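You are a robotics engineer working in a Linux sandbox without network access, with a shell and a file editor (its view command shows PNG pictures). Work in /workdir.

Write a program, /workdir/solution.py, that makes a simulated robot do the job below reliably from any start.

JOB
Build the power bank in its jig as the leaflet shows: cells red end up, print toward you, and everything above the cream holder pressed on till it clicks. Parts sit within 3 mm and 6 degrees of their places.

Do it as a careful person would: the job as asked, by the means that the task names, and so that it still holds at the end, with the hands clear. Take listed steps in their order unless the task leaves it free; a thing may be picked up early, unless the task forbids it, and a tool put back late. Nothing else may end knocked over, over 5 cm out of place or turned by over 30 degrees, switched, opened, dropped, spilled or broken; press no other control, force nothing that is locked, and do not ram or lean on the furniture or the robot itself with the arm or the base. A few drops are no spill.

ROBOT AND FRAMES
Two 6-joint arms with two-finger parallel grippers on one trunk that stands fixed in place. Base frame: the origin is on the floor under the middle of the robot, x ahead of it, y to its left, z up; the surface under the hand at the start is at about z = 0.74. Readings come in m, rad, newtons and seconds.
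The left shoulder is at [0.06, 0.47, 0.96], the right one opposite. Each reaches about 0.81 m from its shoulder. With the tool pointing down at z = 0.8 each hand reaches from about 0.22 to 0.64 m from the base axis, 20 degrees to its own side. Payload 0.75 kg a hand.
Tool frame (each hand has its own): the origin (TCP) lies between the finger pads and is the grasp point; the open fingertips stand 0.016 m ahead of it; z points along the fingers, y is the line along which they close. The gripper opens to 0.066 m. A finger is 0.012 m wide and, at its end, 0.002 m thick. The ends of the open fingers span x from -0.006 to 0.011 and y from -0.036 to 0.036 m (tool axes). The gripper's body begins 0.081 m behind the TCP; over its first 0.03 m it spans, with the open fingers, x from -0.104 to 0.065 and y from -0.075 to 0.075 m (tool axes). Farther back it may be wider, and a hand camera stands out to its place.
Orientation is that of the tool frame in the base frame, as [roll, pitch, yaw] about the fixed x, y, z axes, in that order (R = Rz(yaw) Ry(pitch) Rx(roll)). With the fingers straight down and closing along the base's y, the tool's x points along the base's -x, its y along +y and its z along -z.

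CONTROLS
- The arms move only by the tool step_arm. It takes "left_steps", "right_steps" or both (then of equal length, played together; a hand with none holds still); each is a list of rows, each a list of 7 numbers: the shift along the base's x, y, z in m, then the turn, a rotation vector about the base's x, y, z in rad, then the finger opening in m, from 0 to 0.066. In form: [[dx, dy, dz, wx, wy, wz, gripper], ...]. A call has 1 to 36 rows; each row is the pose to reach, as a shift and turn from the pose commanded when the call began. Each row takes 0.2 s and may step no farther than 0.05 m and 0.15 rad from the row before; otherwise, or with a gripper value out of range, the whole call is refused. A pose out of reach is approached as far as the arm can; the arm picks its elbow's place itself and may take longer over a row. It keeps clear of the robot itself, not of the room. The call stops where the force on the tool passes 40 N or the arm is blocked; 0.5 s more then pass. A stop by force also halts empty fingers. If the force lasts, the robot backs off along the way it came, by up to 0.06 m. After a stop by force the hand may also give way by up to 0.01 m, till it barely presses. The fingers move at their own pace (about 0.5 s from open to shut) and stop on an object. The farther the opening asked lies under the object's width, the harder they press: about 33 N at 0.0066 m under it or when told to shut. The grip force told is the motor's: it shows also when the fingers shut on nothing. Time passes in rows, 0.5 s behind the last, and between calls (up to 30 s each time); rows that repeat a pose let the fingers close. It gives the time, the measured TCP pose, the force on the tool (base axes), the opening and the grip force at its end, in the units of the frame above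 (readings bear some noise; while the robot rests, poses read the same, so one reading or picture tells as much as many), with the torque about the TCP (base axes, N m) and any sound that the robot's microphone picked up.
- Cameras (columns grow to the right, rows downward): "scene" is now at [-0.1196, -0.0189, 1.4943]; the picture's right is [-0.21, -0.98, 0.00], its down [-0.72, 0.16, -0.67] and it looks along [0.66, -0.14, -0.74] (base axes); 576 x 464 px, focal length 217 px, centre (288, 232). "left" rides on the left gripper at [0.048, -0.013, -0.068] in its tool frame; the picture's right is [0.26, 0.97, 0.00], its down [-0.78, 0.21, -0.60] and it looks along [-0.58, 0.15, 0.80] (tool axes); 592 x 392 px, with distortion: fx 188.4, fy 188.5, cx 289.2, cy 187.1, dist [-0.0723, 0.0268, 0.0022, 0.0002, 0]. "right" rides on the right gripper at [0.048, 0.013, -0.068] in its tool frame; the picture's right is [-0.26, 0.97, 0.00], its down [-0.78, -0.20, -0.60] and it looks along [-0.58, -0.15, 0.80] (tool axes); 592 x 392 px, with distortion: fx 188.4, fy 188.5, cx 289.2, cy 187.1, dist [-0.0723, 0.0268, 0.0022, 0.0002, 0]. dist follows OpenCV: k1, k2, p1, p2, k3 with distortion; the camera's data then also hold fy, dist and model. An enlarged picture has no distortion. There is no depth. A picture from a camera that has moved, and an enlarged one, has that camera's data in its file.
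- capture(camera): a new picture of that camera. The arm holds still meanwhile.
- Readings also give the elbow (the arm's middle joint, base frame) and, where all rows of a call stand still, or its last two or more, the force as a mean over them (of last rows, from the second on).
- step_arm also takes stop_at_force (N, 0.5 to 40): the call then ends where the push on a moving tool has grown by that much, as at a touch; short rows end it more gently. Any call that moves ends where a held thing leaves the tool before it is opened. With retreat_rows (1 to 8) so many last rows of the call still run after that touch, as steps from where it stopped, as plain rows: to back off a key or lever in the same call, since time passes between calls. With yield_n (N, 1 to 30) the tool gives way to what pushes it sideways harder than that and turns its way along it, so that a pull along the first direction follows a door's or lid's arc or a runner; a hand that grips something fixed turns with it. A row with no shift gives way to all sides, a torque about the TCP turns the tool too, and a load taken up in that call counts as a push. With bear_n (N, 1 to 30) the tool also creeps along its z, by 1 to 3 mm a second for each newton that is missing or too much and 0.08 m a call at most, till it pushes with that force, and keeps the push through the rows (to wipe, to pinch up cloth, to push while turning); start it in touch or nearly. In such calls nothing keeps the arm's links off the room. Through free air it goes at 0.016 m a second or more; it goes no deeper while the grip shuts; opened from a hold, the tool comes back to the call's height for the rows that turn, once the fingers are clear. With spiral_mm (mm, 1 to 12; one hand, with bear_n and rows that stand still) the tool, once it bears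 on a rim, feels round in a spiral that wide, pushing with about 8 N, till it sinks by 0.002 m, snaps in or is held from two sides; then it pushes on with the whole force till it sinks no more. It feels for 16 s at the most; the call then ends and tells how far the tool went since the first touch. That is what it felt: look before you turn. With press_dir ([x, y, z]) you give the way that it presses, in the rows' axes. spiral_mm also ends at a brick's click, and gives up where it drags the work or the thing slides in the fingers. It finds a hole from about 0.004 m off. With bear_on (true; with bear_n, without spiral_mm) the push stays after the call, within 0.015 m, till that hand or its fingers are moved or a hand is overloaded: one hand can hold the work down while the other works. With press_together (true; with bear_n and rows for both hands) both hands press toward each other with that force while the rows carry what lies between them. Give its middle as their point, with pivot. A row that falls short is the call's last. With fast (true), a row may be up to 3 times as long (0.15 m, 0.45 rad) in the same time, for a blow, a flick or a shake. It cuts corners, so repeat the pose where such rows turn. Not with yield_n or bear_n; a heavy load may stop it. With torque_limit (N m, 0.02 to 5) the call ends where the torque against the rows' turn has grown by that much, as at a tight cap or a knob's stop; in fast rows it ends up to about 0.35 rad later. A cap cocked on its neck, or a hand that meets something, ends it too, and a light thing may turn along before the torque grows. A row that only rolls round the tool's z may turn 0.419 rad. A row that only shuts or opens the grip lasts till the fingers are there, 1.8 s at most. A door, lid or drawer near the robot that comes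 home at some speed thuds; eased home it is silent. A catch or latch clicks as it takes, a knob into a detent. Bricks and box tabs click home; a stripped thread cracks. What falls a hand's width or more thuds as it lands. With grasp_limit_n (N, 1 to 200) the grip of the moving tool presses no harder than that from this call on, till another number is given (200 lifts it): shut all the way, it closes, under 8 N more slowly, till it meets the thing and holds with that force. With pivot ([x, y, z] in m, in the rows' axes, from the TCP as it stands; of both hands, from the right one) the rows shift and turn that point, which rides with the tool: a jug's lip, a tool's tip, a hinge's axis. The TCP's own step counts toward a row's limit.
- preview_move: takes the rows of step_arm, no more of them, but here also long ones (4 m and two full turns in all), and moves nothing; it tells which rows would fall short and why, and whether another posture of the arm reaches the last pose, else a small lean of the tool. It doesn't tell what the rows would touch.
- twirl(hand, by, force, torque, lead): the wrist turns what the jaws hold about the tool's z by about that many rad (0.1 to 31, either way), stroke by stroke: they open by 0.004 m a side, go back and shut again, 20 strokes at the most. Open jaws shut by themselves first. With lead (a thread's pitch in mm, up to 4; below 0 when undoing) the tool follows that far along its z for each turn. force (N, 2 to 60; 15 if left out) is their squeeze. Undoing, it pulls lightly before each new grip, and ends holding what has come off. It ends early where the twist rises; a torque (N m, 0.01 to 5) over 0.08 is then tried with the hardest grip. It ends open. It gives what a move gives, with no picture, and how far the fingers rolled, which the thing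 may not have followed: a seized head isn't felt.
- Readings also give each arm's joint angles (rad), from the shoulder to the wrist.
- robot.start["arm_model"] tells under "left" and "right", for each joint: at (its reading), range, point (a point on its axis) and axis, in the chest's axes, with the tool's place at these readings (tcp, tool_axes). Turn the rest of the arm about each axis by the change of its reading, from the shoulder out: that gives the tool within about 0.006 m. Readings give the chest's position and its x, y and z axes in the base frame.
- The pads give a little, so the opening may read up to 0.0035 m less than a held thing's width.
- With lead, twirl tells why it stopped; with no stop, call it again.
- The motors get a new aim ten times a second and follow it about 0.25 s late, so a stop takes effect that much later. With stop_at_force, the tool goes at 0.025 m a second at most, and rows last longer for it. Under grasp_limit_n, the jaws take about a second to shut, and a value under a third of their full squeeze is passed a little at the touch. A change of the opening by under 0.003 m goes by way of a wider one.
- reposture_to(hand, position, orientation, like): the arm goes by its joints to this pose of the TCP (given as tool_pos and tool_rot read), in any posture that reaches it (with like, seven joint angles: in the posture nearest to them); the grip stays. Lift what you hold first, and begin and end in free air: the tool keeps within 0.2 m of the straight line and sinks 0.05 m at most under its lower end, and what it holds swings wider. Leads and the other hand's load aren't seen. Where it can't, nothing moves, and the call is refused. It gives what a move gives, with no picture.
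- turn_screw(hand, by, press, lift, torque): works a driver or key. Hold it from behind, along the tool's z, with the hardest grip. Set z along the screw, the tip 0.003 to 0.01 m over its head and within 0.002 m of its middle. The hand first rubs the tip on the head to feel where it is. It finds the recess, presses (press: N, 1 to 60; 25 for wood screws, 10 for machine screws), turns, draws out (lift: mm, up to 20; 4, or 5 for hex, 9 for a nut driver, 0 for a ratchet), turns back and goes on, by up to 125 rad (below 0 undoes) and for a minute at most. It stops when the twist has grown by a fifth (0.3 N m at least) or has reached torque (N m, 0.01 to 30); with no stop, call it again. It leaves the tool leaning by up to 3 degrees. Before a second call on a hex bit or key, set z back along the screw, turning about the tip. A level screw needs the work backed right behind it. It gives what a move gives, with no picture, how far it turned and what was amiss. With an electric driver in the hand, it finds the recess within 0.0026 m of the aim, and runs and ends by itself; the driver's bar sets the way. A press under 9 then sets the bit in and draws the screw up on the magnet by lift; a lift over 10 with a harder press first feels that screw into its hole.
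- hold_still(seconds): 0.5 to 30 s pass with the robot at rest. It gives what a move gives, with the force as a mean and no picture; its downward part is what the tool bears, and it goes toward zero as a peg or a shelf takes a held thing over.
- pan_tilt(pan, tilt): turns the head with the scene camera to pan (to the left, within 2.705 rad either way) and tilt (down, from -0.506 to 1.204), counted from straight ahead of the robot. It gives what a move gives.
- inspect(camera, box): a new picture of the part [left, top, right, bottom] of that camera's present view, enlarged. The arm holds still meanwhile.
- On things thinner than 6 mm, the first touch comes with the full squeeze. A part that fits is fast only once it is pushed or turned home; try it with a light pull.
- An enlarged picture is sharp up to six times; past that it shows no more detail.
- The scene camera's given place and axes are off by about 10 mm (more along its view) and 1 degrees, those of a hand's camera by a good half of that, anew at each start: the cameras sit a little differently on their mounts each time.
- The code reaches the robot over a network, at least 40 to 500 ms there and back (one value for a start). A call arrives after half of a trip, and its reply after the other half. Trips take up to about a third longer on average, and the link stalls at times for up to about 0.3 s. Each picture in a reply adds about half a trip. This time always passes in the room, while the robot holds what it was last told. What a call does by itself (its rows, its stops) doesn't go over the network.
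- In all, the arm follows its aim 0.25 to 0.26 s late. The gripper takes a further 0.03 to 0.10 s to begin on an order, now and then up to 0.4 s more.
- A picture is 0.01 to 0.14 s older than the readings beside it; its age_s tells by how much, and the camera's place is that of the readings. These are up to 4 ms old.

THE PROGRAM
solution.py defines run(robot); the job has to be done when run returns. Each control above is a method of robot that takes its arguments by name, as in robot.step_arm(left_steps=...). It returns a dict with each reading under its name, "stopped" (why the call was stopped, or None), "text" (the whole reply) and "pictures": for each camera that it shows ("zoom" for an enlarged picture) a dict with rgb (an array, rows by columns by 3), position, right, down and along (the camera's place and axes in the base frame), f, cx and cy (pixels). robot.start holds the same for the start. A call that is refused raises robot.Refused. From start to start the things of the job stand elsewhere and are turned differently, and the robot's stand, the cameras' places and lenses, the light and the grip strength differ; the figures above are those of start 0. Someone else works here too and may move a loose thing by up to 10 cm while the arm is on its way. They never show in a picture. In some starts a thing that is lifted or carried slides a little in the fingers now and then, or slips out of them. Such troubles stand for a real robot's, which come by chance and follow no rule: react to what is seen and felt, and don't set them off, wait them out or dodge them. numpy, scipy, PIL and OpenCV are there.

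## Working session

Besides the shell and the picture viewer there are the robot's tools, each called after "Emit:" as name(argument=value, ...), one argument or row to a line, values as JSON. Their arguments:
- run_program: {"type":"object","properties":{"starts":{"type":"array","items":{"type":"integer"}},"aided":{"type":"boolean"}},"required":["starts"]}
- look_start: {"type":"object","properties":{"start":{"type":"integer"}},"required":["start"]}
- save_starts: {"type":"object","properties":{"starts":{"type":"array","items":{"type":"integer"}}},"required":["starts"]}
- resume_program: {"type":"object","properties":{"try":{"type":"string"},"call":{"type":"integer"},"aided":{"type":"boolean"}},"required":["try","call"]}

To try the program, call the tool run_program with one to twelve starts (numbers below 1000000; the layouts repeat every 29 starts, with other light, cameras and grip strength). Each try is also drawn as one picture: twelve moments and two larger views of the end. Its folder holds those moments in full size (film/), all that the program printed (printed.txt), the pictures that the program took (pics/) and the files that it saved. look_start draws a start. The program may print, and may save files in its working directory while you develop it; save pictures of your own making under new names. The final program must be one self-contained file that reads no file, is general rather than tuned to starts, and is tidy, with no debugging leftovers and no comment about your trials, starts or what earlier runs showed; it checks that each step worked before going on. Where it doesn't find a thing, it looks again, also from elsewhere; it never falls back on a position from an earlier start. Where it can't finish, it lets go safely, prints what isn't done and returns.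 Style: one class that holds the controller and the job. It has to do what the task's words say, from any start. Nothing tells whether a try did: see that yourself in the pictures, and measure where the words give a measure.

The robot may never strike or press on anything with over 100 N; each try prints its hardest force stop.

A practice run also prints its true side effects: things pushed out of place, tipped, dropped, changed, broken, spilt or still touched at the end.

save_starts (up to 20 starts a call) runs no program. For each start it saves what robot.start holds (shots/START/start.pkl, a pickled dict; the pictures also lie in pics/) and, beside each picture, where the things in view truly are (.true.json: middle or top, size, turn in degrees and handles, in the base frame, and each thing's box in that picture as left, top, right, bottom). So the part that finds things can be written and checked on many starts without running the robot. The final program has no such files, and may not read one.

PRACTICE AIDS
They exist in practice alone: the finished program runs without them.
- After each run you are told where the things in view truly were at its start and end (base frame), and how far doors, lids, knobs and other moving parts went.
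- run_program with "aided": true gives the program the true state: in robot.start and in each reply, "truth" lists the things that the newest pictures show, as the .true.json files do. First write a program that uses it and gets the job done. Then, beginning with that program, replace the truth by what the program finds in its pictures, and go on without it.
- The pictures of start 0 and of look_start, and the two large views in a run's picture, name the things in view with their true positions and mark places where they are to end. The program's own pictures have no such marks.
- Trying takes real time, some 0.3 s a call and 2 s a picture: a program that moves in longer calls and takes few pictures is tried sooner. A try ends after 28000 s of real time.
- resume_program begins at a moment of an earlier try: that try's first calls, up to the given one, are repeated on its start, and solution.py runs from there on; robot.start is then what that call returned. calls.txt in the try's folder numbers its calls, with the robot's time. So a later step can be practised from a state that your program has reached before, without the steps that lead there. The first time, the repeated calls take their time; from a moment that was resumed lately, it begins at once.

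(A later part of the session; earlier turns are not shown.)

```bash
cd /workdir/src; cat h_handle.py
```

```text
    # ------------------------------------------------------------ handling parts

    def come_to(self, arm, *tools):
        """Travels to the first of some tool poses, in the posture that serves best for all of them."""
        joints = self.postures(arm, tools[0])
        costs = self.reach_costs(arm, *tools) + 0.1 * np.nan_to_num(np.abs(joints - arm.joints).sum(1))
        if not np.isfinite(costs.min()):
            raise Snag("out of the %s arm's reach" % arm.name)
        self.travel(arm, joints[costs.argmin()])

    def clear_above(self, arm, tool, joints, least=0.0):
        """The lowest pose straight over a tool pose at which the hand and its load are clear of all things."""
        tools = shifted(tool, np.outer(np.arange(least, 0.125, 0.005), Z))
        joints = self.posture_near(arm, tools, joints)
        reached = np.minimum.accumulate(leeway(joints)) > 0.05
        return tools[np.where(reached, np.minimum(self.arm_gaps(arm, np.nan_to_num(joints), self.obstacles()), 0.018), -1).argmax()]

    def come_over(self, arm, *tools):
        """Like come_to, but the last stretch between other things leads straight down."""
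        above = self.clear_above(arm, tools[0], self.postures(arm, tools[0])[self.reach_costs(arm, *tools).argmin()])
        self.come_to(arm, above, *tools)
        if above[2, 3] > tools[0][2, 3]:
            self.glide(arm, tools[0], 6 * MM)

    def rise(self, arm, least):
        self.glide(arm, self.clear_above(arm, self.tool(arm), arm.joints, least))

    def find_in_hand(self, arm, swing=np.zeros(3)):
        """Measures how the held thing sits between the fingers, which may have failed to swing it round."""
        thing, tool = arm.held, self.tool(arm)
        cover = turned(spread([1.5 * MM, 0.4 * MM, 1.5 * MM], [0.05, 0.06, 0.03]), tool[:3, :3]) + spread(0.01 * np.linalg.norm(swing), 0)
        cover[3:, 3:] += 0.5 * np.outer(swing, swing)
        pic = self.look_at(arm, thing)
        found = track(thing.part.shape, thing.pose, pic, about(cover, thing.pose, carry(tool, PAD)), ASTRAY)
        self.trace("in hand", found, thing.pose, tool)  #D
        if found.match > 0.4:
            self.put(thing, found.pose)
            self.face(thing, pic)

    def grasp(self, arm, thing, pick, doubt):
        """Comes up to a thing, takes aim by the hand's camera and closes the fingers on it."""
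        body, back = thing.part.shape, pose(at=-RUN_IN * Z)
        grasp, width, opening = pick.aim, pick.width, pick.opening
        self.grip(arm, opening)
        self.come_to(arm, thing.pose @ grasp @ back, thing.pose @ grasp, shifted(thing.pose @ grasp, LIFT * Z))
        anchor, cover = thing.pose, about(doubt, thing.pose, carry(thing.pose, thing.part.middle))
        found = track(body, anchor, self.look_at(arm, thing), cover, SLID)
        self.trace("far", found, anchor)  #D
        if found.match < 0.5:
            if self.on_stack(thing):
                self.forget(thing)
            raise Snag("the %s is not where it was" % thing.part.name)
        self.put(thing, found.pose)
        near = pose(at=-0.016 * Z)
        self.glide(arm, thing.pose @ grasp @ near)
        found = locate(body, thing.pose, self.look_at(arm, thing), found.cover + spread(0.3 * MM, 0.005))
        self.trace("near", found, thing.pose)  #D
        self.put(thing, found.pose)
        self.settle(arm, thing.pose @ grasp @ near, 1.8 * MM, tries=2)
        self.glide(arm, thing.pose @ grasp, 4 * MM)
        self.settle(arm, thing.pose @ grasp, 1.4 * MM)
        self.trace("at", None, thing.pose @ grasp, self.tool(arm))  #D
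        self.grip(arm, 0)
        print("   opening %.1f for %.1f" % (arm.opening / MM, width / MM))  #D
        if not width - max(4.5 * MM, 0.1 * width) < arm.opening < max(width + 2.5 * MM, opening - 2 * SPARES[2]):
            self.relax(arm)
            self.let_go(arm, opening)
            raise Snag("the fingers missed the %s" % thing.part.name)
        tool, aimed = self.tool(arm), thing.pose @ grasp
        centred = shifted(aimed @ inverse(pick.grasp), tool[:3, 1] * (tool[:3, 1] @ (tool[:3, 3] - aimed[:3, 3])))
        arm.held, arm.grasp, arm.grip_width = thing, inverse(centred) @ tool, width

    def let_go(self, arm, opening, away=RUN_IN):
        """Opens the fingers and draws them back."""
        tool, arm.held = self.tool(arm), None
        self.grip(arm, opening)
        self.glide(arm, tool @ pose(at=-away * Z))

    def pick_up(self, thing, pick):
        self.park(self.other(pick.arm))
        self.grasp(pick.arm, thing, pick, spread(2.5 * MM, 0.04))
        self.rise(pick.arm, LIFT)
        self.find_in_hand(pick.arm, thing.pose[:3, :3] @ offset(pick.aim, pick.grasp)[3:])

    def set_down(self, arm, goal):
        thing, tool = arm.held, goal @ arm.grasp
        self.come_to(arm, shifted(tool, 0.025 * Z), tool)
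        self.glide(arm, shifted(tool, 5 * MM * Z))
        self.settle(arm, shifted(tool, 5 * MM * Z), 2.5 * MM, tries=2)
        self.glide(arm, shifted(tool, -3 * MM * Z), 2 * MM, learn=False)
        self.trace("down", None, goal, thing.pose)  #D
        at = shifted(goal, (thing.pose[:3, 3] - goal[:3, 3]) * [1, 1, 0])
        self.let_go(arm, arm.grip_width + 2 * SPARES[2])
        thing.pose = at

    def rest(self, arm, aside=False):
        """Sets the held thing down in the safest way that there is."""
        part, solids = arm.held.part, self.obstacles()
        for attitudes in (part.rests, part.attitudes):
            for spot in (self.free_spot(part, each) for each in ((arm, None) if aside else (None, arm))):
                goals, costs = self.rest_costs(arm, self.resting_places(part, spot, attitudes), solids)
                if np.isfinite(costs.min()):
                    return self.set_down(arm, goals[costs.argmin()])
        raise Snag("there is no place to set down the %s" % part.name)

    def rake(self, thing, stroke):
        """Draws a thing nearer with the shut fingertips."""
        arm = stroke.arm
        self.park(self.other(arm))
        self.grip(arm, 0)
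        self.come_over(arm, shifted(stroke.first, 0.025 * Z), stroke.first)
        found = locate(thing.part.shape, thing.pose, self.look_at(arm, thing), spread(2.5 * MM, 0.03))
        step = carry(found.pose, thing.part.middle) - carry(thing.pose, thing.part.middle)
        self.trace("rake", found, thing.pose)  #D
        self.forget(thing)
        self.glide(arm, shifted(stroke.first, step), 4 * MM)
        self.settle(arm, shifted(stroke.first, step), 1.5 * MM)
        self.glide(arm, shifted(stroke.last, step), 4 * MM, learn=False)
        self.glide(arm, shifted(self.tool(arm), 0.04 * Z))

    def make_way(self, thing, seat, cost):
        """Sets aside a loose thing that makes another one hard to take or to seat; tells whether there was one."""
        ends = np.array([thing.pose[:3, 3], seat[:3, 3]])
        reaches = [(np.linalg.norm(each.pose[:3, 3] - ends, axis=1).min() - 2 * each.part.size.max(), each) for each in self.loose() if each is not thing]
        for _, blocker in sorted((pair for pair in reaches if pair[0] < 0.04), key=lambda pair: pair[0])[:4]:
            self.forget(blocker)
            eased = self.best_pick(thing, self.chart(thing, seat).values).cost
            self.things.append(blocker)
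            if eased < cost - 10:
                part, solids = blocker.part, self.obstacles(blocker)
                values = [self.pick_table(arm, part, self.resting_places(part, self.free_spot(part, arm)), solids)[0].min((0, 1)) for arm in self.arms]
                pick = self.best_pick(blocker, values + part.costs)
                print("  blocker", part.name, "%.1f -> %.1f, %.1f" % (cost, eased, pick.cost))  #D
                if pick.cost < cost - eased:
                    self.pick_up(blocker, pick)
                    self.rest(pick.arm, aside=True)
                    return True
        return False

    def hand_over(self, giver, pick):
        thing, taker = giver.held, self.other(giver)
        tool = pick.goal @ giver.grasp
        self.come_to(giver, tool, tool @ pose(at=-RUN_IN * Z))
        self.relax(giver)
        self.find_in_hand(giver)
        self.grasp(taker, thing, pick, spread(2.5 * MM, 0.03))
        giver.held = None
        self.let_go(giver, giver.grip_width + 2 * SPARES[1], 0.06)
        self.find_in_hand(taker)
        self.park(giver)

    def fetch(self, thing, seat):
        """Gets a thing into a hand in such a way that it can be seated; tells the hand and the pose to aim for."""
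        chart = self.chart(thing, seat)
        print("  chart", chart.values.min(1).round(1))  #D
        for _ in range(8):
            arm = next((arm for arm in self.arms if arm.held), None)
            if arm is None:
                pick = self.best_pick(thing, chart.values)
                print("  pick", round(pick.cost, 1), *([pick.arm.name, carry(pick.grasp, PAD) * 1e3, pick.width] if pick.cost < 1e9 else []))  #D
                if pick.cost > AWKWARD and self.make_way(thing, seat, pick.cost):
                    chart = self.chart(thing, seat)
                    continue
                stroke = self.best_rake(thing) if pick.cost > chart.values.min() + AWKWARD else Record(cost=np.inf)
                if stroke.cost < pick.cost - AWKWARD:
                    self.rake(thing, stroke)
                    raise Snag("the %s lay too far off and has been drawn nearer" % thing.part.name)
                if not np.isfinite(pick.cost):
                    raise Snag("there is no way to take the %s" % thing.part.name)
                self.pick_up(thing, pick)
                continue
            move = self.best_move(arm, chart)
            print("  move", arm.name, move.action, round(move.cost, 1))  #D
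            if move.action == "seat":
                return arm, move.goal
            if move.action == "rest":
                self.set_down(arm, move.goal)
            else:
                self.hand_over(arm, move)
        raise Snag("the %s does not get into a fit grasp" % thing.part.name)

    # ------------------------------------------------------------ seating parts

    def stack(self, but=None):
        return joined((BASE, EYE), *[(thing.part.shape, thing.pose) for thing in self.things if thing.seated and thing is not but])

    def on_stack(self, thing):
        """Whether a thing lies on what is in the jig."""
        free = all(thing is not arm.held for arm in self.arms)
        return free and (np.abs(carry(thing.pose, thing.part.middle)[:2]) < BASE.size[:2] / 2 + 5 * MM).all()

    def watch(self, arm, target):
        """Sets a free hand's camera to look at a place on the jig from the side."""
        solids = self.obstacles(arm=arm)
        joints = np.vstack([self.vantages(arm, target, distance, (55 * DEG, 75 * DEG)) for distance in (0.17, 0.21, 0.26)])
        eyes = (self.tool(arm, joints) @ arm.eye)[:, :3, 3]
        upright = (self.tool(arm, joints) @ arm.eye)[:, 2, 1]
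        costs = 20 * np.linalg.norm(eyes - target, axis=1) + 0.15 * np.abs(joints - arm.joints).sum(1) + upright + 2 * unit(eyes - target)[:, 0] * -arm.signs[0]
        joints = joints[np.argsort(costs)[:80]]
        free = self.arm_gaps(arm, joints, solids) > 0.014
        if free.any():
            self.travel(arm, joints[free.argmax()])
            self.relax(arm)

    def register(self, arm, thing, seat):
        """A picture of a thing at its seat, by which the arm's frame is also set right against the stack."""
        frame = np.vstack([carry(seat, thing.part.points), seat[:3, 3] + 0.035 * np.array([X, -X, Y, -Y])])
        pic = self.look_at(arm, thing, frame)
        hiders, pic.blockers = pic.blockers, placed(*pic.hands, (thing.part.shape, thing.pose)).planes
        cover = about(spread(1.2 * MM, 0.005), EYE, seat[:3, 3])
        found = track(self.stack(thing), EYE, pic, cover, (2 * MM, 0.04))
        self.trace("stack " + arm.name, found, EYE, None, seat[:3, 3])  #D
        if found.match > 0.4 and found.seen > 40:
            arm.base, pic.pose, cover = inverse(found.pose) @ arm.base, inverse(found.pose) @ pic.pose, found.cover
            if arm.held:
                thing.pose = inverse(found.pose) @ thing.pose
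        pic.blockers, pic.cover = hiders, cover + about(spread(0.1 * MM, 0.001), EYE, seat[:3, 3])
        return pic

    def measure(self, arms, thing, seat, cover, *doubts):
        """Measures a thing against the stack with the hands' cameras; tells how well the best picture matches."""
        best = 0
        for arm in arms:
            pic = self.register(arm, thing, seat)
            found = track(thing.part.shape, thing.pose, pic, cover, *doubts)
            self.trace("  thing", found, thing.pose)  #D
            best = max(best, found.match)
            if found.match > 0.45:
                self.put(thing, found.pose)
                cover = found.cover
        return best

    @staticmethod
    def bearings(arm):
        """The level directions outward from an arm to the jig, and across."""
        outward = unit(-arm.base[:3, 3] * [1, 1, 0])
        return np.array([outward, np.cross(Z, outward)])

    def tool_over(self, arm, goal, height, aside=(0, 0), sloping=1.0):
        """The tool's pose that has the held thing so high over its goal, and aside along the arm's bearings."""
        return nudged(goal, np.r_[aside @ self.bearings(arm) + height * Z, sloping * self.slope(arm, arm.held.part)]) @ arm.grasp

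    def foot(self, arm, goal):
        """How far aside of its goal and how high over it the held thing is."""
        step = arm.held.pose[:3, 3] - goal[:3, 3]
        return self.bearings(arm) @ step, step[2]

    def clicked(self, thing):
        return thing.part.clicks and not self.owed

    def slide(self, arm, goal, entry, floor, aside):
        """Lands the held thing short of an opening, far corner first, and slides it outward till it drops in.

        Tells whether it went in, and the places that it swept."""
        thing, part = arm.held, arm.held.part
        ready = self.tool_over(arm, goal, entry + 5 * MM, aside - [part.short, 0])
        self.glide(arm, ready, 4 * MM)
        miss = self.settle(arm, ready, [0.8 * MM, 0.8 * MM, 3 * MM], inverse(arm.grasp)[:3, 3], 3, thing.part.size.max())
        before = self.foot(arm, goal)
        tools = [self.tool_over(arm, goal, entry - down * MM, [aside[0] - short * part.short, before[0][1]], sloping) for down, short, sloping in STROKE]
        reply = self.follow(arm, self.posture_near(arm, np.array(tools), arm.joints), learn=False)
        at, height = self.foot(arm, goal)
        print("   peck", self.robot.n, (aside * 1e3).round(1), round(miss, 1), (np.r_[before] * 1e3).round(1), (np.r_[at, height] * 1e3).round(1), (offset(goal, thing.pose)[3:] * 1e3).round(), reply[arm.name + "_force"])  #D
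        if floor < height < entry - 2.5 * MM and not self.clicked(thing):
            reply = self.glide(arm, self.tool_over(arm, goal, floor or -1.5 * MM, at / 2, 0), 2.5 * MM, learn=False)
            height = self.foot(arm, goal)[1]
            print("   sunk", (np.r_[self.foot(arm, goal)] * 1e3).round(1), (offset(goal, arm.held.pose)[3:] * 1e3).round(), reply[arm.name + "_force"])  #D
        if self.clicked(thing) or height < min(max(floor + 4 * MM, entry - 7 * MM), max(entry - 2.5 * MM, floor)):
            return True, None
        self.glide(arm, self.tool_over(arm, goal, entry + 9 * MM, at), 5 * MM, learn=False)
        return False, np.linspace(before[0], at, 7)

    def jab(self, arm, goal, entry, floor, aside):
        """Lands the held thing right on a tight opening and bears down on it.

        It may stick there however little it went in, so it is not lifted again; this tells the same as slide."""
        thing, foot = arm.held, inverse(arm.grasp)[:3, 3]
        way_down = arm.base[:3, :3] @ jacobian(arm.joints, foot)[:3, 1]
        ready = shifted(self.tool_over(arm, goal, entry, aside), way_down / way_down[2] * 3.5 * MM)
        self.glide(arm, ready, 4 * MM)
        miss = self.settle(arm, ready, [0.45 * MM, 0.45 * MM, 2.5 * MM], foot, 8, thing.part.size.max())
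        before = self.foot(arm, goal)  #D
        for _ in range(3):
            if self.foot(arm, goal)[1] > entry + 1.2 * MM:
                self.dip(arm, self.foot(arm, goal)[1] - entry + 1.5 * MM)
        touching, give = arm.aim, self.give(arm, foot)
        print("   jab", self.robot.n, (aside * 1e3).round(1), round(miss, 1), (np.r_[before] * 1e3).round(1), (np.r_[self.foot(arm, goal)] * 1e3).round(1), (offset(goal, thing.pose)[3:] * 1e3).round())  #D
        for force in (4, 7, 10):
            if not self.clicked(thing) and self.foot(arm, goal)[1] > floor:
                reply = self.play(arm, [touching + give * (force - less) for less in (3, 2, 1, 0)])
                print("    F", force, (np.r_[self.foot(arm, goal)] * 1e3).round(1), (offset(goal, thing.pose)[3:] * 1e3).round(), reply[arm.name + "_force"])  #D
        self.play(arm, np.linspace(arm.aim, touching, 4)[1:])
        return True, None

    def enter(self, arm, goal, seat, entry, floor):
        """Leads the held thing past a rim and down to a height, trying the likeliest places first."""
        thing, tight = arm.held, arm.held.part is PLUG
        spots = np.mgrid[-4:4.1:0.25, -3:3.1:0.25].reshape(2, -1).T * MM
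        chances = 1 / (1 + np.square(spots / MM).sum(1)) ** 2
        viewers = [arm]
        for attempt in range(12):
            if attempt == (0 if tight else 3):
                self.watch(self.other(arm), seat[:3, 3] + (entry + 0.01) * Z)
                viewers.append(self.other(arm))
            if attempt in (0, 1, 3, 6, 9):
                self.measure(viewers, thing, seat, about(spread(0.8 * MM, 0.015), thing.pose, carry(self.tool(arm), PAD)), SLID)
            entered, tried = (self.jab if tight else self.slide)(arm, goal, entry, floor, spots[chances.argmax()])
            if entered:
                return
            chances *= 1 - 0.7 * np.exp(-np.square((spots - tried[:, None]) / (0.8 * MM)).sum(2).min(0))
        raise Snag("the %s does not enter its seat" % thing.part.name)

    def insert(self, arm, goal, seat):
        """Leads the held thing into its seat as far as there is room for the fingers, and lets it go."""
        part, opening = arm.held.part, arm.grip_width + 2 * SPARES[0]
        heights = np.linspace(*part.release, 9)
        gaps = hand_gaps(np.array([self.tool_over(arm, goal, height, sloping=0) for height in heights]), opening, self.obstacles())
        lowest = heights[np.argmax(gaps > min(0.5 * MM, gaps.max() - 0.1 * MM))]
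        print("   lowest", lowest, (gaps * 1e3).round(1))  #D
        self.come_over(arm, self.tool_over(arm, goal, part.entries[0] + HOVER), self.tool_over(arm, goal, part.release.mean(), sloping=0))
        for entry, floor in zip(part.entries, [*part.entries[1:] + HOVER, lowest]):
            self.enter(arm, goal, seat, entry, floor)
        self.let_go(arm, arm.opening + 3.3 * MM if gaps.max() < MM else opening, 0.03)

    def press(self, arm, point, least, most):
        """Presses down on a point with the shut fingertips, ever harder, till no click is owed or the force is at its most."""
        tilt, way, roll = np.mgrid[25:66:8, -40:41:10, 0:360:90].reshape(3, -1) * DEG
        tools, tips = fingertip_poses(point, way + np.arctan2(*(point - arm.base[:3, 3])[1::-1]), tilt, roll)
        costs = self.reach_costs(arm, shifted(tools, 0.015 * Z), shifted(tools, -4 * MM * Z)).min(-1) + 2 * tilt + 0.3 * (1 - np.cos(roll))
        costs += gap_cost(hand_gaps(shifted(tools, 4 * MM * Z), 0, self.obstacles(arm=arm)))
        if not np.isfinite(costs.min()):
            return
        tool, tip = tools[costs.argmin()], tips[costs.argmin()]
        self.rise(arm, 0.015)
        self.grip(arm, 0)
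        self.come_to(arm, shifted(tool, 0.015 * Z), tool)
        self.glide(arm, shifted(tool, 5 * MM * Z), 4 * MM)
        self.settle(arm, shifted(tool, 5 * MM * Z), [MM, MM, 2.5 * MM], tip)
        self.glide(arm, shifted(tool, -4 * MM * Z), 3 * MM, learn=False)
        print("   press tilt %.0f roll %.0f touch" % (tilt[costs.argmin()] / DEG, roll[costs.argmin()] / DEG), ((carry(self.tool(arm), tip) - point) * 1e3).round(1))  #D
        touching, give = arm.aim, self.give(arm, tip)
        for force in range(3, max(least, most) + 1, 3):
            if self.owed or force <= least:
                reply = self.play(arm, [touching + give * (force - 1.5), touching + give * force])
                print("    F", force, ((carry(self.tool(arm), tip) - point) * 1e3).round(1), reply[arm.name + "_force"])  #D
        self.play(arm, np.linspace(arm.aim, touching, 4)[1:])
        self.glide(arm, shifted(self.tool(arm), 0.02 * Z), learn=False)

    @staticmethod
    def seat_near(thing, seat):
        """The seat, turned as the thing is."""
        like = seat @ thing.part.turns
        return like[np.linalg.norm(offset(like, thing.pose)[:, 3:], axis=1).argmin()]

    def inspect_seat(self, arm, thing, seat):
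        """Makes sure that a thing that was let go lies in its seat, and tells how high over it."""
        part, seat = thing.part, self.seat_near(thing, seat)
        thing.pose, best = shifted(seat, np.clip(thing.pose[2, 3] - seat[2, 3], 0, 0.006) / 2 * Z * (not self.clicked(thing))), 0
        for viewer in (arm, self.other(arm)):
            if viewer is not arm:
                self.watch(viewer, carry(seat, part.middle))
            match = self.measure((viewer,), thing, seat, spread([0.7 * MM, 0.7 * MM, 3 * MM], 0.03), *(() if self.clicked(thing) else (SLID, ASTRAY)))
            step, best = offset(seat, thing.pose), max(best, match)
            print("   seated %.2f" % match, (step * 1e3).round(1))  #D
            near = np.linalg.norm(step[:2]) < 2.5 * MM and step[2] < part.release[1] + 1.5 * MM and np.linalg.norm(step[3:5]) < 10 * DEG
            if match > 0.45 and near or self.clicked(thing):
                return step[2]
        if best < 0.45:
            self.forget(thing)
        raise Snag("the %s is not in its seat" % part.name)
```

```bash
cd /workdir/src; cat j_job.py e_parts.py; cat ../dev/x9.py; cat build.py
```

```text
    # ------------------------------------------------------------ the job

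    def secure(self, arm, thing, seat):
        """Makes sure that a thing lies in its seat, and presses it home till it clicks; also any that came loose."""
        part, height = thing.part, self.inspect_seat(arm, thing, seat)
        for most in (12, 18, 24):
            earlier = [each for each in self.things[::-1] if each.seated and each.part.clicks and self.popped]
            for each, point in [(each, point) for each in [thing] + earlier for point in each.part.presses]:
                if self.owed or not part.clicks and height > 2.5 * MM:
                    self.press(arm, carry(each.pose, point), each.part.firm, most)
                    height = self.inspect_seat(arm, thing, seat)
            if height > part.entries[-1] - MM and not self.clicked(thing):
                break
        if height > 2.5 * MM and not self.clicked(thing):
            raise Snag("the %s does not go home" % part.name)
        if self.owed:
            self.faults.append("no click was heard from the " + part.name)
        thing.pose, thing.seated = self.seat_near(thing, seat), True

    def choose(self, part, seat):
        """The loose part that is best to take next, looked at from near by; first any that went astray on the stack."""
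        scene = self.survey(part)
        things = self.loose(part)
        if not things:
            raise Snag("no %s is to be seen" % part.name)
        for thing in filter(self.on_stack, things):
            return thing
        if len(things) > 1:
            chart = self.chart(things[0], seat)
            things.sort(key=lambda thing: self.best_pick(thing, chart.values).cost + 2 * thing.mishaps)
        self.examine(things[0], scene)
        return things[0]

    def mount(self, part, seat):
        """Finds a part, brings it to its seat and makes it fast there."""
        thing = self.choose(part, seat)
        arm, goal = self.fetch(thing, seat)
        thing.mishaps += 1
        self.insert(arm, goal, seat)
        self.secure(arm, thing, seat)

    def free_hands(self):
        """Sets down what a hand still holds."""
        for arm in sorted(self.arms, key=lambda arm: arm.held is not None):
            for _ in range(3):
                try:
                    self.rise(arm, 0.02)
                    if arm.held:
                        self.rest(arm)
                    self.park(arm)
                    break
                except Snag as snag:
                    print("Snag: %s." % snag)

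    def steps(self):
        """The parts and their seats in the leaflet's order: the cells far from the nearer arm first, the middle plug last."""
        shoulder = min((arm.home[:3, 3] for arm in self.arms), key=np.linalg.norm)
        cells = sorted(CELL.seats, key=lambda seat: -np.linalg.norm(seat[:3, 3] - shoulder))
        steps = [(part, seat) for part in PARTS for seat in (cells if part is CELL else part.seats)]
        return steps[:-2] + steps[:-3:-1]

    def step(self, part, seat):
        self.owed, self.popped = int(part.clicks), False
        for _ in range(TRIES):
            try:
                self.mount(part, seat)
                return True
            except Snag as snag:
                print("Snag: %s." % snag)
                self.free_hands()
            finally:
                for arm in self.arms:
                    arm.base = arm.home
        return False
# ---------------------------------------------------------------- the station and the parts
# The station's frame has its origin on the mat under the middle of the jig, x to the robot's right,
# y away from it and z up. A part's frame lies the same way when it is seated, with z = 0 at its foot.

TABLE = -8 * MM
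AREA = np.array([(-0.6, -0.45), (0.6, 0.18)])
CELL_SPOTS = [(x, y) for y in (22, -22) for x in (-39, -13, 13, 39)]
PORTS = (-37, -17, 3)

BASE = shape(
    box(116, 68, (3.6, 22), "black", 0.1), *[bore(x, y, 22, 19.05) for x, y in CELL_SPOTS],
    *[rod(x, 0, (22, 56), 7.6, "black", 0, (1,)) + rod(x, 0, (56, 68), 4.5, "black", 0, ()) for x in (-52.5, 52.5)])
STATION = shape(
    box(800, (-215, 105), (-8, -0.1), "mat", 1),
    *[box(x, 84, (0, 3.3), "silver", 0.1) for x in both_sides(63.6, 72)],
    *[box(x, y, (0, 3.3), "silver", 0.1) for x in both_sides(30, 63.6) for y in both_sides(38.9, 46)],
    *[box(around(-282, 196), around(y, 32), (0, 16), "grey", 0.3) for y in (-110, -175)],
    *[box(around(-190, 84), around(y, 20), (0, 14), "grey", 0.3) + bore(-216, y, 14, 5.7) + bore(-164, y, 14, 5.7) for y in (20, -40)],
    box(around(-70, 80), around(-160, 26), (0, 10), "grey", 0.3), window(-70, -160, 10, 25.2, 5.7),
    box(around(45, 32), around(-160, 26), (0, 10), "grey", 0.3), window(45, -160, 10, 14, 5.2),
    *[box(around(x, 26), around(-170, 20), (0, 12), "grey", 0.3) + window(x, -170, 12, 13.3, 5.6) for x in (115, 160, 205)],
    *[box(around(x, 7), around(-15, 70), (0, 7), "black", 0.3) for x in (-361, -309)],
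    box(116, 68, (3.6, 22), "black", 0.1), *[bore(x, y, 22, 19.05) for x, y in CELL_SPOTS])
MAT, FIXTURES = shape(STATION.solids[:1]), shape(STATION.solids[1:])
# The table, the leaflet and the walls; the platform that bears the arms is given in the robot's frame.
ROOM = shape(*[box(*spans, None)[-1:] for spans in ((1800, (-700, 400), (-200, -8)), ((-262, 245), (121, 220), (-8, 330)),
                                                    ((-900, -700), (-700, 400), (-8, 900)), (1800, (290, 400), (-8, 900)))])
WALLS = shape(ROOM.solids[1:])
PLATFORM = shape(box((-300, 170), 1300, (775, 840), None)[-1:])

SHAPES = dict(
    cell=shape(rod(0, 0, (0, 65), 18.5, "teal", 2.5), patch(20, 20, (55.5, 61.5), "red"), disc(65.15, 13.9, "red"), disc(65.15, 6.6, "silver"), patch(14, 14, 1, None, True)),
    holder=shape(box(114, 66, (0, 7), "cream"), box(39.8, 13.9, (7, 16.8), "cream"), window(0, 0, 16.8, 25, 5.2),
                 *[bore(x, y, 7, 19.9) for x, y in CELL_SPOTS], *[bore(x, 0, 7, 5.7) for x in (-52.5, 52.5)],
                 *[bore(x, y, 7, 4.5) for x in (-26, 26) for y in (-22, 22)]),
    rail=shape(box(100, 12, (12.5, 21), "red", 0.8), *[rod(x, 0, (0.4, 12.5), 3.8, "silver", 1, (-1,)) for x in (-26, 26)],
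               *[window(x, 0, 12.2, 9, 9, -1, "silver") + bore(x, 0, 21, 4) for x in (-39, -13, 13, 39)]),
    board=shape(box(96, 27, (7.1, 8.6), "green"), box(24, 4.5, (0, 7.1), "black"),
                *[box(around(x, 14.4), 7, (8.6, 23), "silver") + window(x, 0, 23, 12.7, 4.9) for x in PORTS],
                box(around(24, 18), 7.7, (8.6, 15.7), "black"), box(around(41.8, 6.5), 6.5, (8.6, 13.1), "silver"),
                rod(41.8, 0, (13.1, 24.7), 3.2, "black", 1, (1,))),
    display=shape(box(20, 18, (6.5, 15.5), "white", 0.7), box(12, 3.5, (0, 6.5), "gold", 0.4), window(0, 0, 15.5, 17.8, 15.85, 1, "black"),
                  window(0, -6.4, 15.5, 15.8, 1.4, 1, "azure")),
    shell=shape(*[box(124, y, (0, 88), "slate") for y in both_sides(35, 38)], *[box(x, 76, (0, 88), "slate") for x in both_sides(59, 62)]),
    lid=shape(box(124, 76, (5, 8), "black", 0.2), box(117, 69, (0, 5), "black"), box(55, around(19.2, 11), (5, 21.5), "black", 3),
              *[window(x, 0, 8, 15.7, 8.5) for x in PORTS], window(23.9, 0, 8, 18.8, 16.5), bore(41.6, 0, 8, 11.8)),
    button=shape(rod(0, 0, (0, 14), 10, "orange", 0.9)),
    plug=shape(box(16, 9, (12, 20), "white", 0.8), box(12, 4.6, (0.5, 12), "white", 0.2)))


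ROUND = pose(turn(np.outer(np.arange(0, 360, 15) * DEG, Z)))
HALF_TURN = ROUND[12]
END_OVER_END = pose(turn(np.pi * X), 14 * MM * Z)
BUTTON_END = np.array([(x, y, 14) for x in np.arange(-3, 3.1, 0.5) for y in np.arange(-3, 3.1, 0.5) if np.hypot(x, y) < 3.2]) * MM
STRIPE = np.array([(x, -6.4, 15.5) for x in np.linspace(-7, 7, 15)]) * MM
PRINT = np.array([(x, -38, z) for z in range(44, 62, 2) for x in np.linspace(-30, 30, 100)]) * MM
UPRIGHT, ON_FRONT, ON_BACK, ON_TOP = pose(turn(np.outer(np.array([0, 90, -90, 180]) * DEG, X)))
ON_LEFT, ON_RIGHT = pose(turn(np.outer(np.array([-90, 90]) * DEG, Y)))
# The ways in which a loose part may lie, as turns in degrees from upright.
TILTS = {name: [a * X for a in about_x] + [a * Y for a in about_y] for name, about_x, about_y in (
    ("cell", (0, 90, 180), ()), ("holder", (0,), ()), ("rail", (0, 90, 180), ()), ("board", (0, 30, -30, 130, -130, 180), ()),
    ("display", (0, 50, -50, 90, -90, 180), (50, -50, 90, -90)), ("shell", (0,), ()), ("lid", (0,), ()), ("button", (0, 90), ()), ("plug", (0, 85, 180), (85,)))}
SPARES = np.array([2.2, 4, 7]) * MM
LEANS = pose(turn(np.outer(np.array([0, 4, 8, 12]) * DEG, X)))
# Where a grasp does not fit as it is, it may be taken higher, or turned about the vertical, or leaning: rise, twist, lean and cost.
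EASINGS = [(rise * MM, twist * DEG, lean * DEG, 2 * rise + abs(twist + lean) / 6 + 6 * bool(twist or lean))
           for twist, lean in ((0, 0), (0, 10), (0, -10), (15, 0), (-15, 0), (30, 0), (-30, 0), (45, 0), (-45, 0)) for rise in (0, 1.5, 3)]
# The stroke that finds a way in: how far under the rim, how far short and how much of the slope.
STROKE = ((-2.5, 1, 1), (0, 1, 1), (2, 1, 1), (3.5, 0.8, 1), (5, 0.6, 1), (6, 0.3, 0.9), (7, 0, 0.6), (8, 0, 0.3))
# How far a thing may have slid, or have gone astray: shift and turn.
SLID, ASTRAY = (2.5 * MM, 0.07), (7 * MM, 0.25)
AWKWARD = 24
TRIES = 6
RUN_IN, LIFT, HOVER = 40 * MM, 40 * MM, 12 * MM


def gap_cost(gaps):
    return np.where(gaps > -1.2 * MM, 10 * np.exp(-np.maximum(gaps / (1.2 * MM), -1)), np.inf)


def cheapest(costs, most=25):
    order = np.argsort(costs)[:most]
    return order[np.isfinite(costs[order])]


def pinch(at, axis, width, bite=2, cost=0.0, skews=(0,), angles=range(0, 360, 15), shallow=False):
    """Grasps, from all sides, that close along an axis on a point; the tips pass it by bite.

    In a shallow grasp it is the tips' lowest corner that comes to the point."""
    rows = []
    for angle in angles:
        z = turn(axis * angle * DEG) @ (X if axis is Z else -Z)
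        for y in (axis, -axis):
            for skew in skews:
                rot = np.column_stack([np.cross(y, z), y, z]) @ turn(X * skew * DEG)
                tip = TIP_EDGES[int(rot[2, 0] < 0)] if shallow else PAD
                rows.append((pose(rot, np.array(at) * MM + rot @ (bite * MM * Z - tip)), width * MM, cost + 0.1 * abs(skew)))
    return rows


def unlike(turns, tilts, step):
    """The tilts, each turned about the vertical in steps of degrees, but for those that look like an earlier one."""
    kept = []
    for m in (pose(turn(np.outer(np.arange(0, 360, step) * DEG, Z)))[:, None] @ tilts).reshape(-1, 4, 4):
        if not kept or apart(Record(turns=turns), m, np.array(kept)).min() > 4 * DEG:
            kept.append(m)
    return np.array(kept)


def part(name, seats, entries, release, turns, rests, presses, *pinches, slopes=(0, 0), short=1.8, clicks=True, firm=0, twin=None):
    """What there is to know of a kind of part.

    It has to find its way in at the entries, in mm over the seat; it lands short of them by some mm, its foot sloping by
    so many degrees along x and y. It may be let go between the two heights of release, and is then pressed home at the
    presses, with firm newtons at least. It looks alike after its turns, has the outline of its twin and lies safely on its rests."""
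    body = SHAPES[name]
    grasps, widths, costs = map(np.array, zip(*[row for rows in pinches for row in rows]))
    own = placed((body, EYE))
    free, dense = hand_gaps(grasps, widths, own) > -1.2 * MM, surface(body, 3000).points
    for width in set(widths):
        free[widths == width] &= distances(carry(inverse(grasps[widths == width]), dense), placed((fingers_shape(width), EYE)), MM).min(1) > -0.7 * MM
    end_on = (np.linalg.norm(carry(grasps, MOUNT[:3, 3] * [1, 0, 1])[:, :2], axis=1) < 0.018) & (body.size[2] > 3 * body.size[0])
    grasps, widths, costs = grasps[free], widths[free], (costs + 2 * end_on)[free]
    room = [np.min([hand_gaps(grasps @ pose(at=-back * Z), np.minimum(widths + 2 * spare, WIDEST), own) for back in (0, 0.008, 0.02)], 0) for spare in SPARES]
    attitudes = unlike(turns, pose(turn(np.array(TILTS[name]) * DEG)), 7.5 if body.size.max() > 0.03 else 15)
    return Record(name=name, shape=body, colour=body.solids[0].colour, middle=body.middle, size=body.size, skin=surface(body, 500),
                  points=np.vstack([s.corners for s in body.solids] + [body.edges[::4, :3], surface(body, 150).points]),
                  turns=turns, twin=twin, attitudes=attitudes, rests=unlike(turns, np.array(rests), 15),
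                  grasps=grasps, widths=widths, costs=costs, room=np.array(room), passes={},
                  seats=pose(at=np.array(seats) * MM), entries=np.array(entries) * MM, release=np.array(release) * MM,
                  slopes=np.array(slopes) * DEG, short=short * MM, presses=np.array(presses) * MM, clicks=clicks, firm=firm)


HALF, SLANTS = range(0, 181, 15), (-75, -60, -45, 45, 60, 75)
CELL = part("cell", [(x, y, 4) for x, y in CELL_SPOTS], [18], (0, 8), ROUND, [UPRIGHT], [(0, 0, 65)],
            *[pinch((0, 0, z), X, 18.5, bite, angles=HALF) for z, bite in ((57, 3), (36, 4), (14, 4))],
            slopes=(3, 4), clicks=False, firm=3)
HOLDER = part("holder", [(0, 0, 56)], [13], (9.5, 10), ROUND[::12], [UPRIGHT], [(16, 0, 16.8), (-16, 0, 16.8)],
              pinch((0, 0, 13.5), X, 39.8, 1), *[pinch((x, 0, 13.5), Y, 13.9, 1, cost=0.02 * x) for x in (0, 13)],
              short=0.4, clicks=False, firm=3)
RAIL = part("rail", [(0, y, 56.8) for y in (-22, 22)], [5.8], (0, 3), ROUND[::12], [ON_FRONT, ON_TOP], [(-26, 0, 21), (26, 0, 21)],
            pinch((44, 0, 18), Y, 12, cost=1, skews=(0, -5, 5)), *[pinch((x, 0, 17.5), Y, 12, cost=0.015 * x) for x in (0, 26)],
            *[pinch((x, 0, 16.7), Z, 8.8, cost=0.015 * x) for x in (0, 13, 41)],
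            short=1.2)
BOARD = part("board", [(0, 0, 65.7)], [7], (0, 3), ROUND[:1], [UPRIGHT], [(3, 0, 23)],
             pinch((-17, 0, 19), X, 54.4, 1), *[pinch((x, 0, 17.5), Y, 7, cost=0.015 * abs(x)) for x in PORTS],
             *[pinch((x, 0, 7.85), Y, 27, 4, cost=1) for x in (-30, 30)], *[pinch((x, y, 7.85), Z, 1.5, 1, cost=1.5) for x in (-30, 30) for y in (-9, 9)],
             slopes=(1.5, 5))
DISPLAY = part("display", [(24, 0, 75.4)], [6], (0, 3), ROUND[:1], [ON_FRONT, ON_BACK, ON_TOP, ON_LEFT, ON_RIGHT], [(0, 0, 15.5)],
               pinch((0, 0, 12), X, 20, 0), pinch((0, 0, 10.5), X, 20, 0, 0.5, angles=SLANTS, shallow=True), pinch((0, 0, 12), Y, 18, 0),
               pinch((0, 0, 2.5), Y, 3.5, cost=1), *[pinch((0, y, 10.7), Z, 9.5, 0, cost=1) for y in (-6, 6)],
               slopes=(3, 5), twin=HALF_TURN)
SHELL = part("shell", [(0, 0, 3.6)], [60, 18.4], (0, 8), ROUND[:1], [UPRIGHT], [(0, -36.5, 88), (0, 36.5, 88)],
             *[pinch((x, y, 79), X, 3, cost=0.03 * abs(y)) for x in (-60.5, 60.5) for y in (-18, 0, 18)],
             *[pinch((x, y, 79), Y, 3, cost=0.03 * abs(x)) for x in (-30, 0, 30) for y in (-36.5, 36.5)],
             twin=HALF_TURN)
LID = part("lid", [(0, 0, 86.6)], [5], (0, 3), ROUND[:1], [UPRIGHT], [(-4, -9, 8), (0, 19.2, 21.5)],
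           pinch((0, 19.2, 16), X, 55, 1), *[pinch((x, 19.2, 16), Y, 11, cost=0.02 * abs(x)) for x in (-18, 0, 18)],
           slopes=(1.5, 2), firm=18)
BUTTON = part("button", [(41.8, 0, 85.3)], [9.2], (0, 5), ROUND, [UPRIGHT, ON_TOP, ON_FRONT], [(0, 0, 14)],
              pinch((0, 0, 10), X, 10, angles=HALF), pinch((0, 0, 5), X, 10, angles=HALF), pinch((0, 0, 7), Z, 14, 1, cost=1, angles=(0,)),
              slopes=(3, 4), twin=END_OVER_END)
PLUG = part("plug", [(x, 0, 83.6) for x in PORTS], [5], (0, 4), ROUND[::12], [ON_FRONT, ON_TOP], [(0, 0, 20)],
            pinch((0, 0, 16.5), X, 16, 1), pinch((0, 0, 16.5), X, 16, 0.5, 2, angles=SLANTS, shallow=True), pinch((0, 0, 16), Y, 9, 1),
            pinch((0, 0, 4), Y, 4.7, 1, cost=1), pinch((0, 0, 10), Z, 19.7, 1, cost=1))
PARTS = (CELL, HOLDER, RAIL, BOARD, DISPLAY, SHELL, LID, BUTTON, PLUG)
START = int(os.getcwd().split('start')[-1]) if 'start' in os.getcwd() else -1
def exp(job):
    skip = PLAN.get(START, SKIP)
    job.prepare()
    report, failed = [], 0
    for part, seat in job.steps():
        if part.name in skip: continue
        n = job.robot.n
        print('==', part.name, (seat[:3, 3] * 1e3).round(), 'call', n, 'real %.0f' % (time.time() - job.robot.t0))
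        ok = job.step(part, seat)
        report.append('%s%s:%d' % (part.name, '' if ok else '-FAILED', job.robot.n - n))
        failed += not ok
        if failed > 1 or job.robot.n > LIMIT: break
    tell(' '.join(report), job.faults)
    for arm in job.arms: job.park(arm)
    job.look(None, box_corners((0, 0, .05), (.08, .05, .06)))
def run(robot): develop(robot, exp)
import sys,glob
def source(extra=()):
    out=''
    for f in sorted(glob.glob('/workdir/src/[a-z]_*.py'))+list(extra):
        t=open(f).read().rstrip('\n')+'\n'
        out+=('' if not out else '\n' if t.startswith('    ') else '\n\n')+t
    return out
if __name__=='__main__':
    open('/workdir/solution.py','w').write(source(sys.argv[1:]))
```

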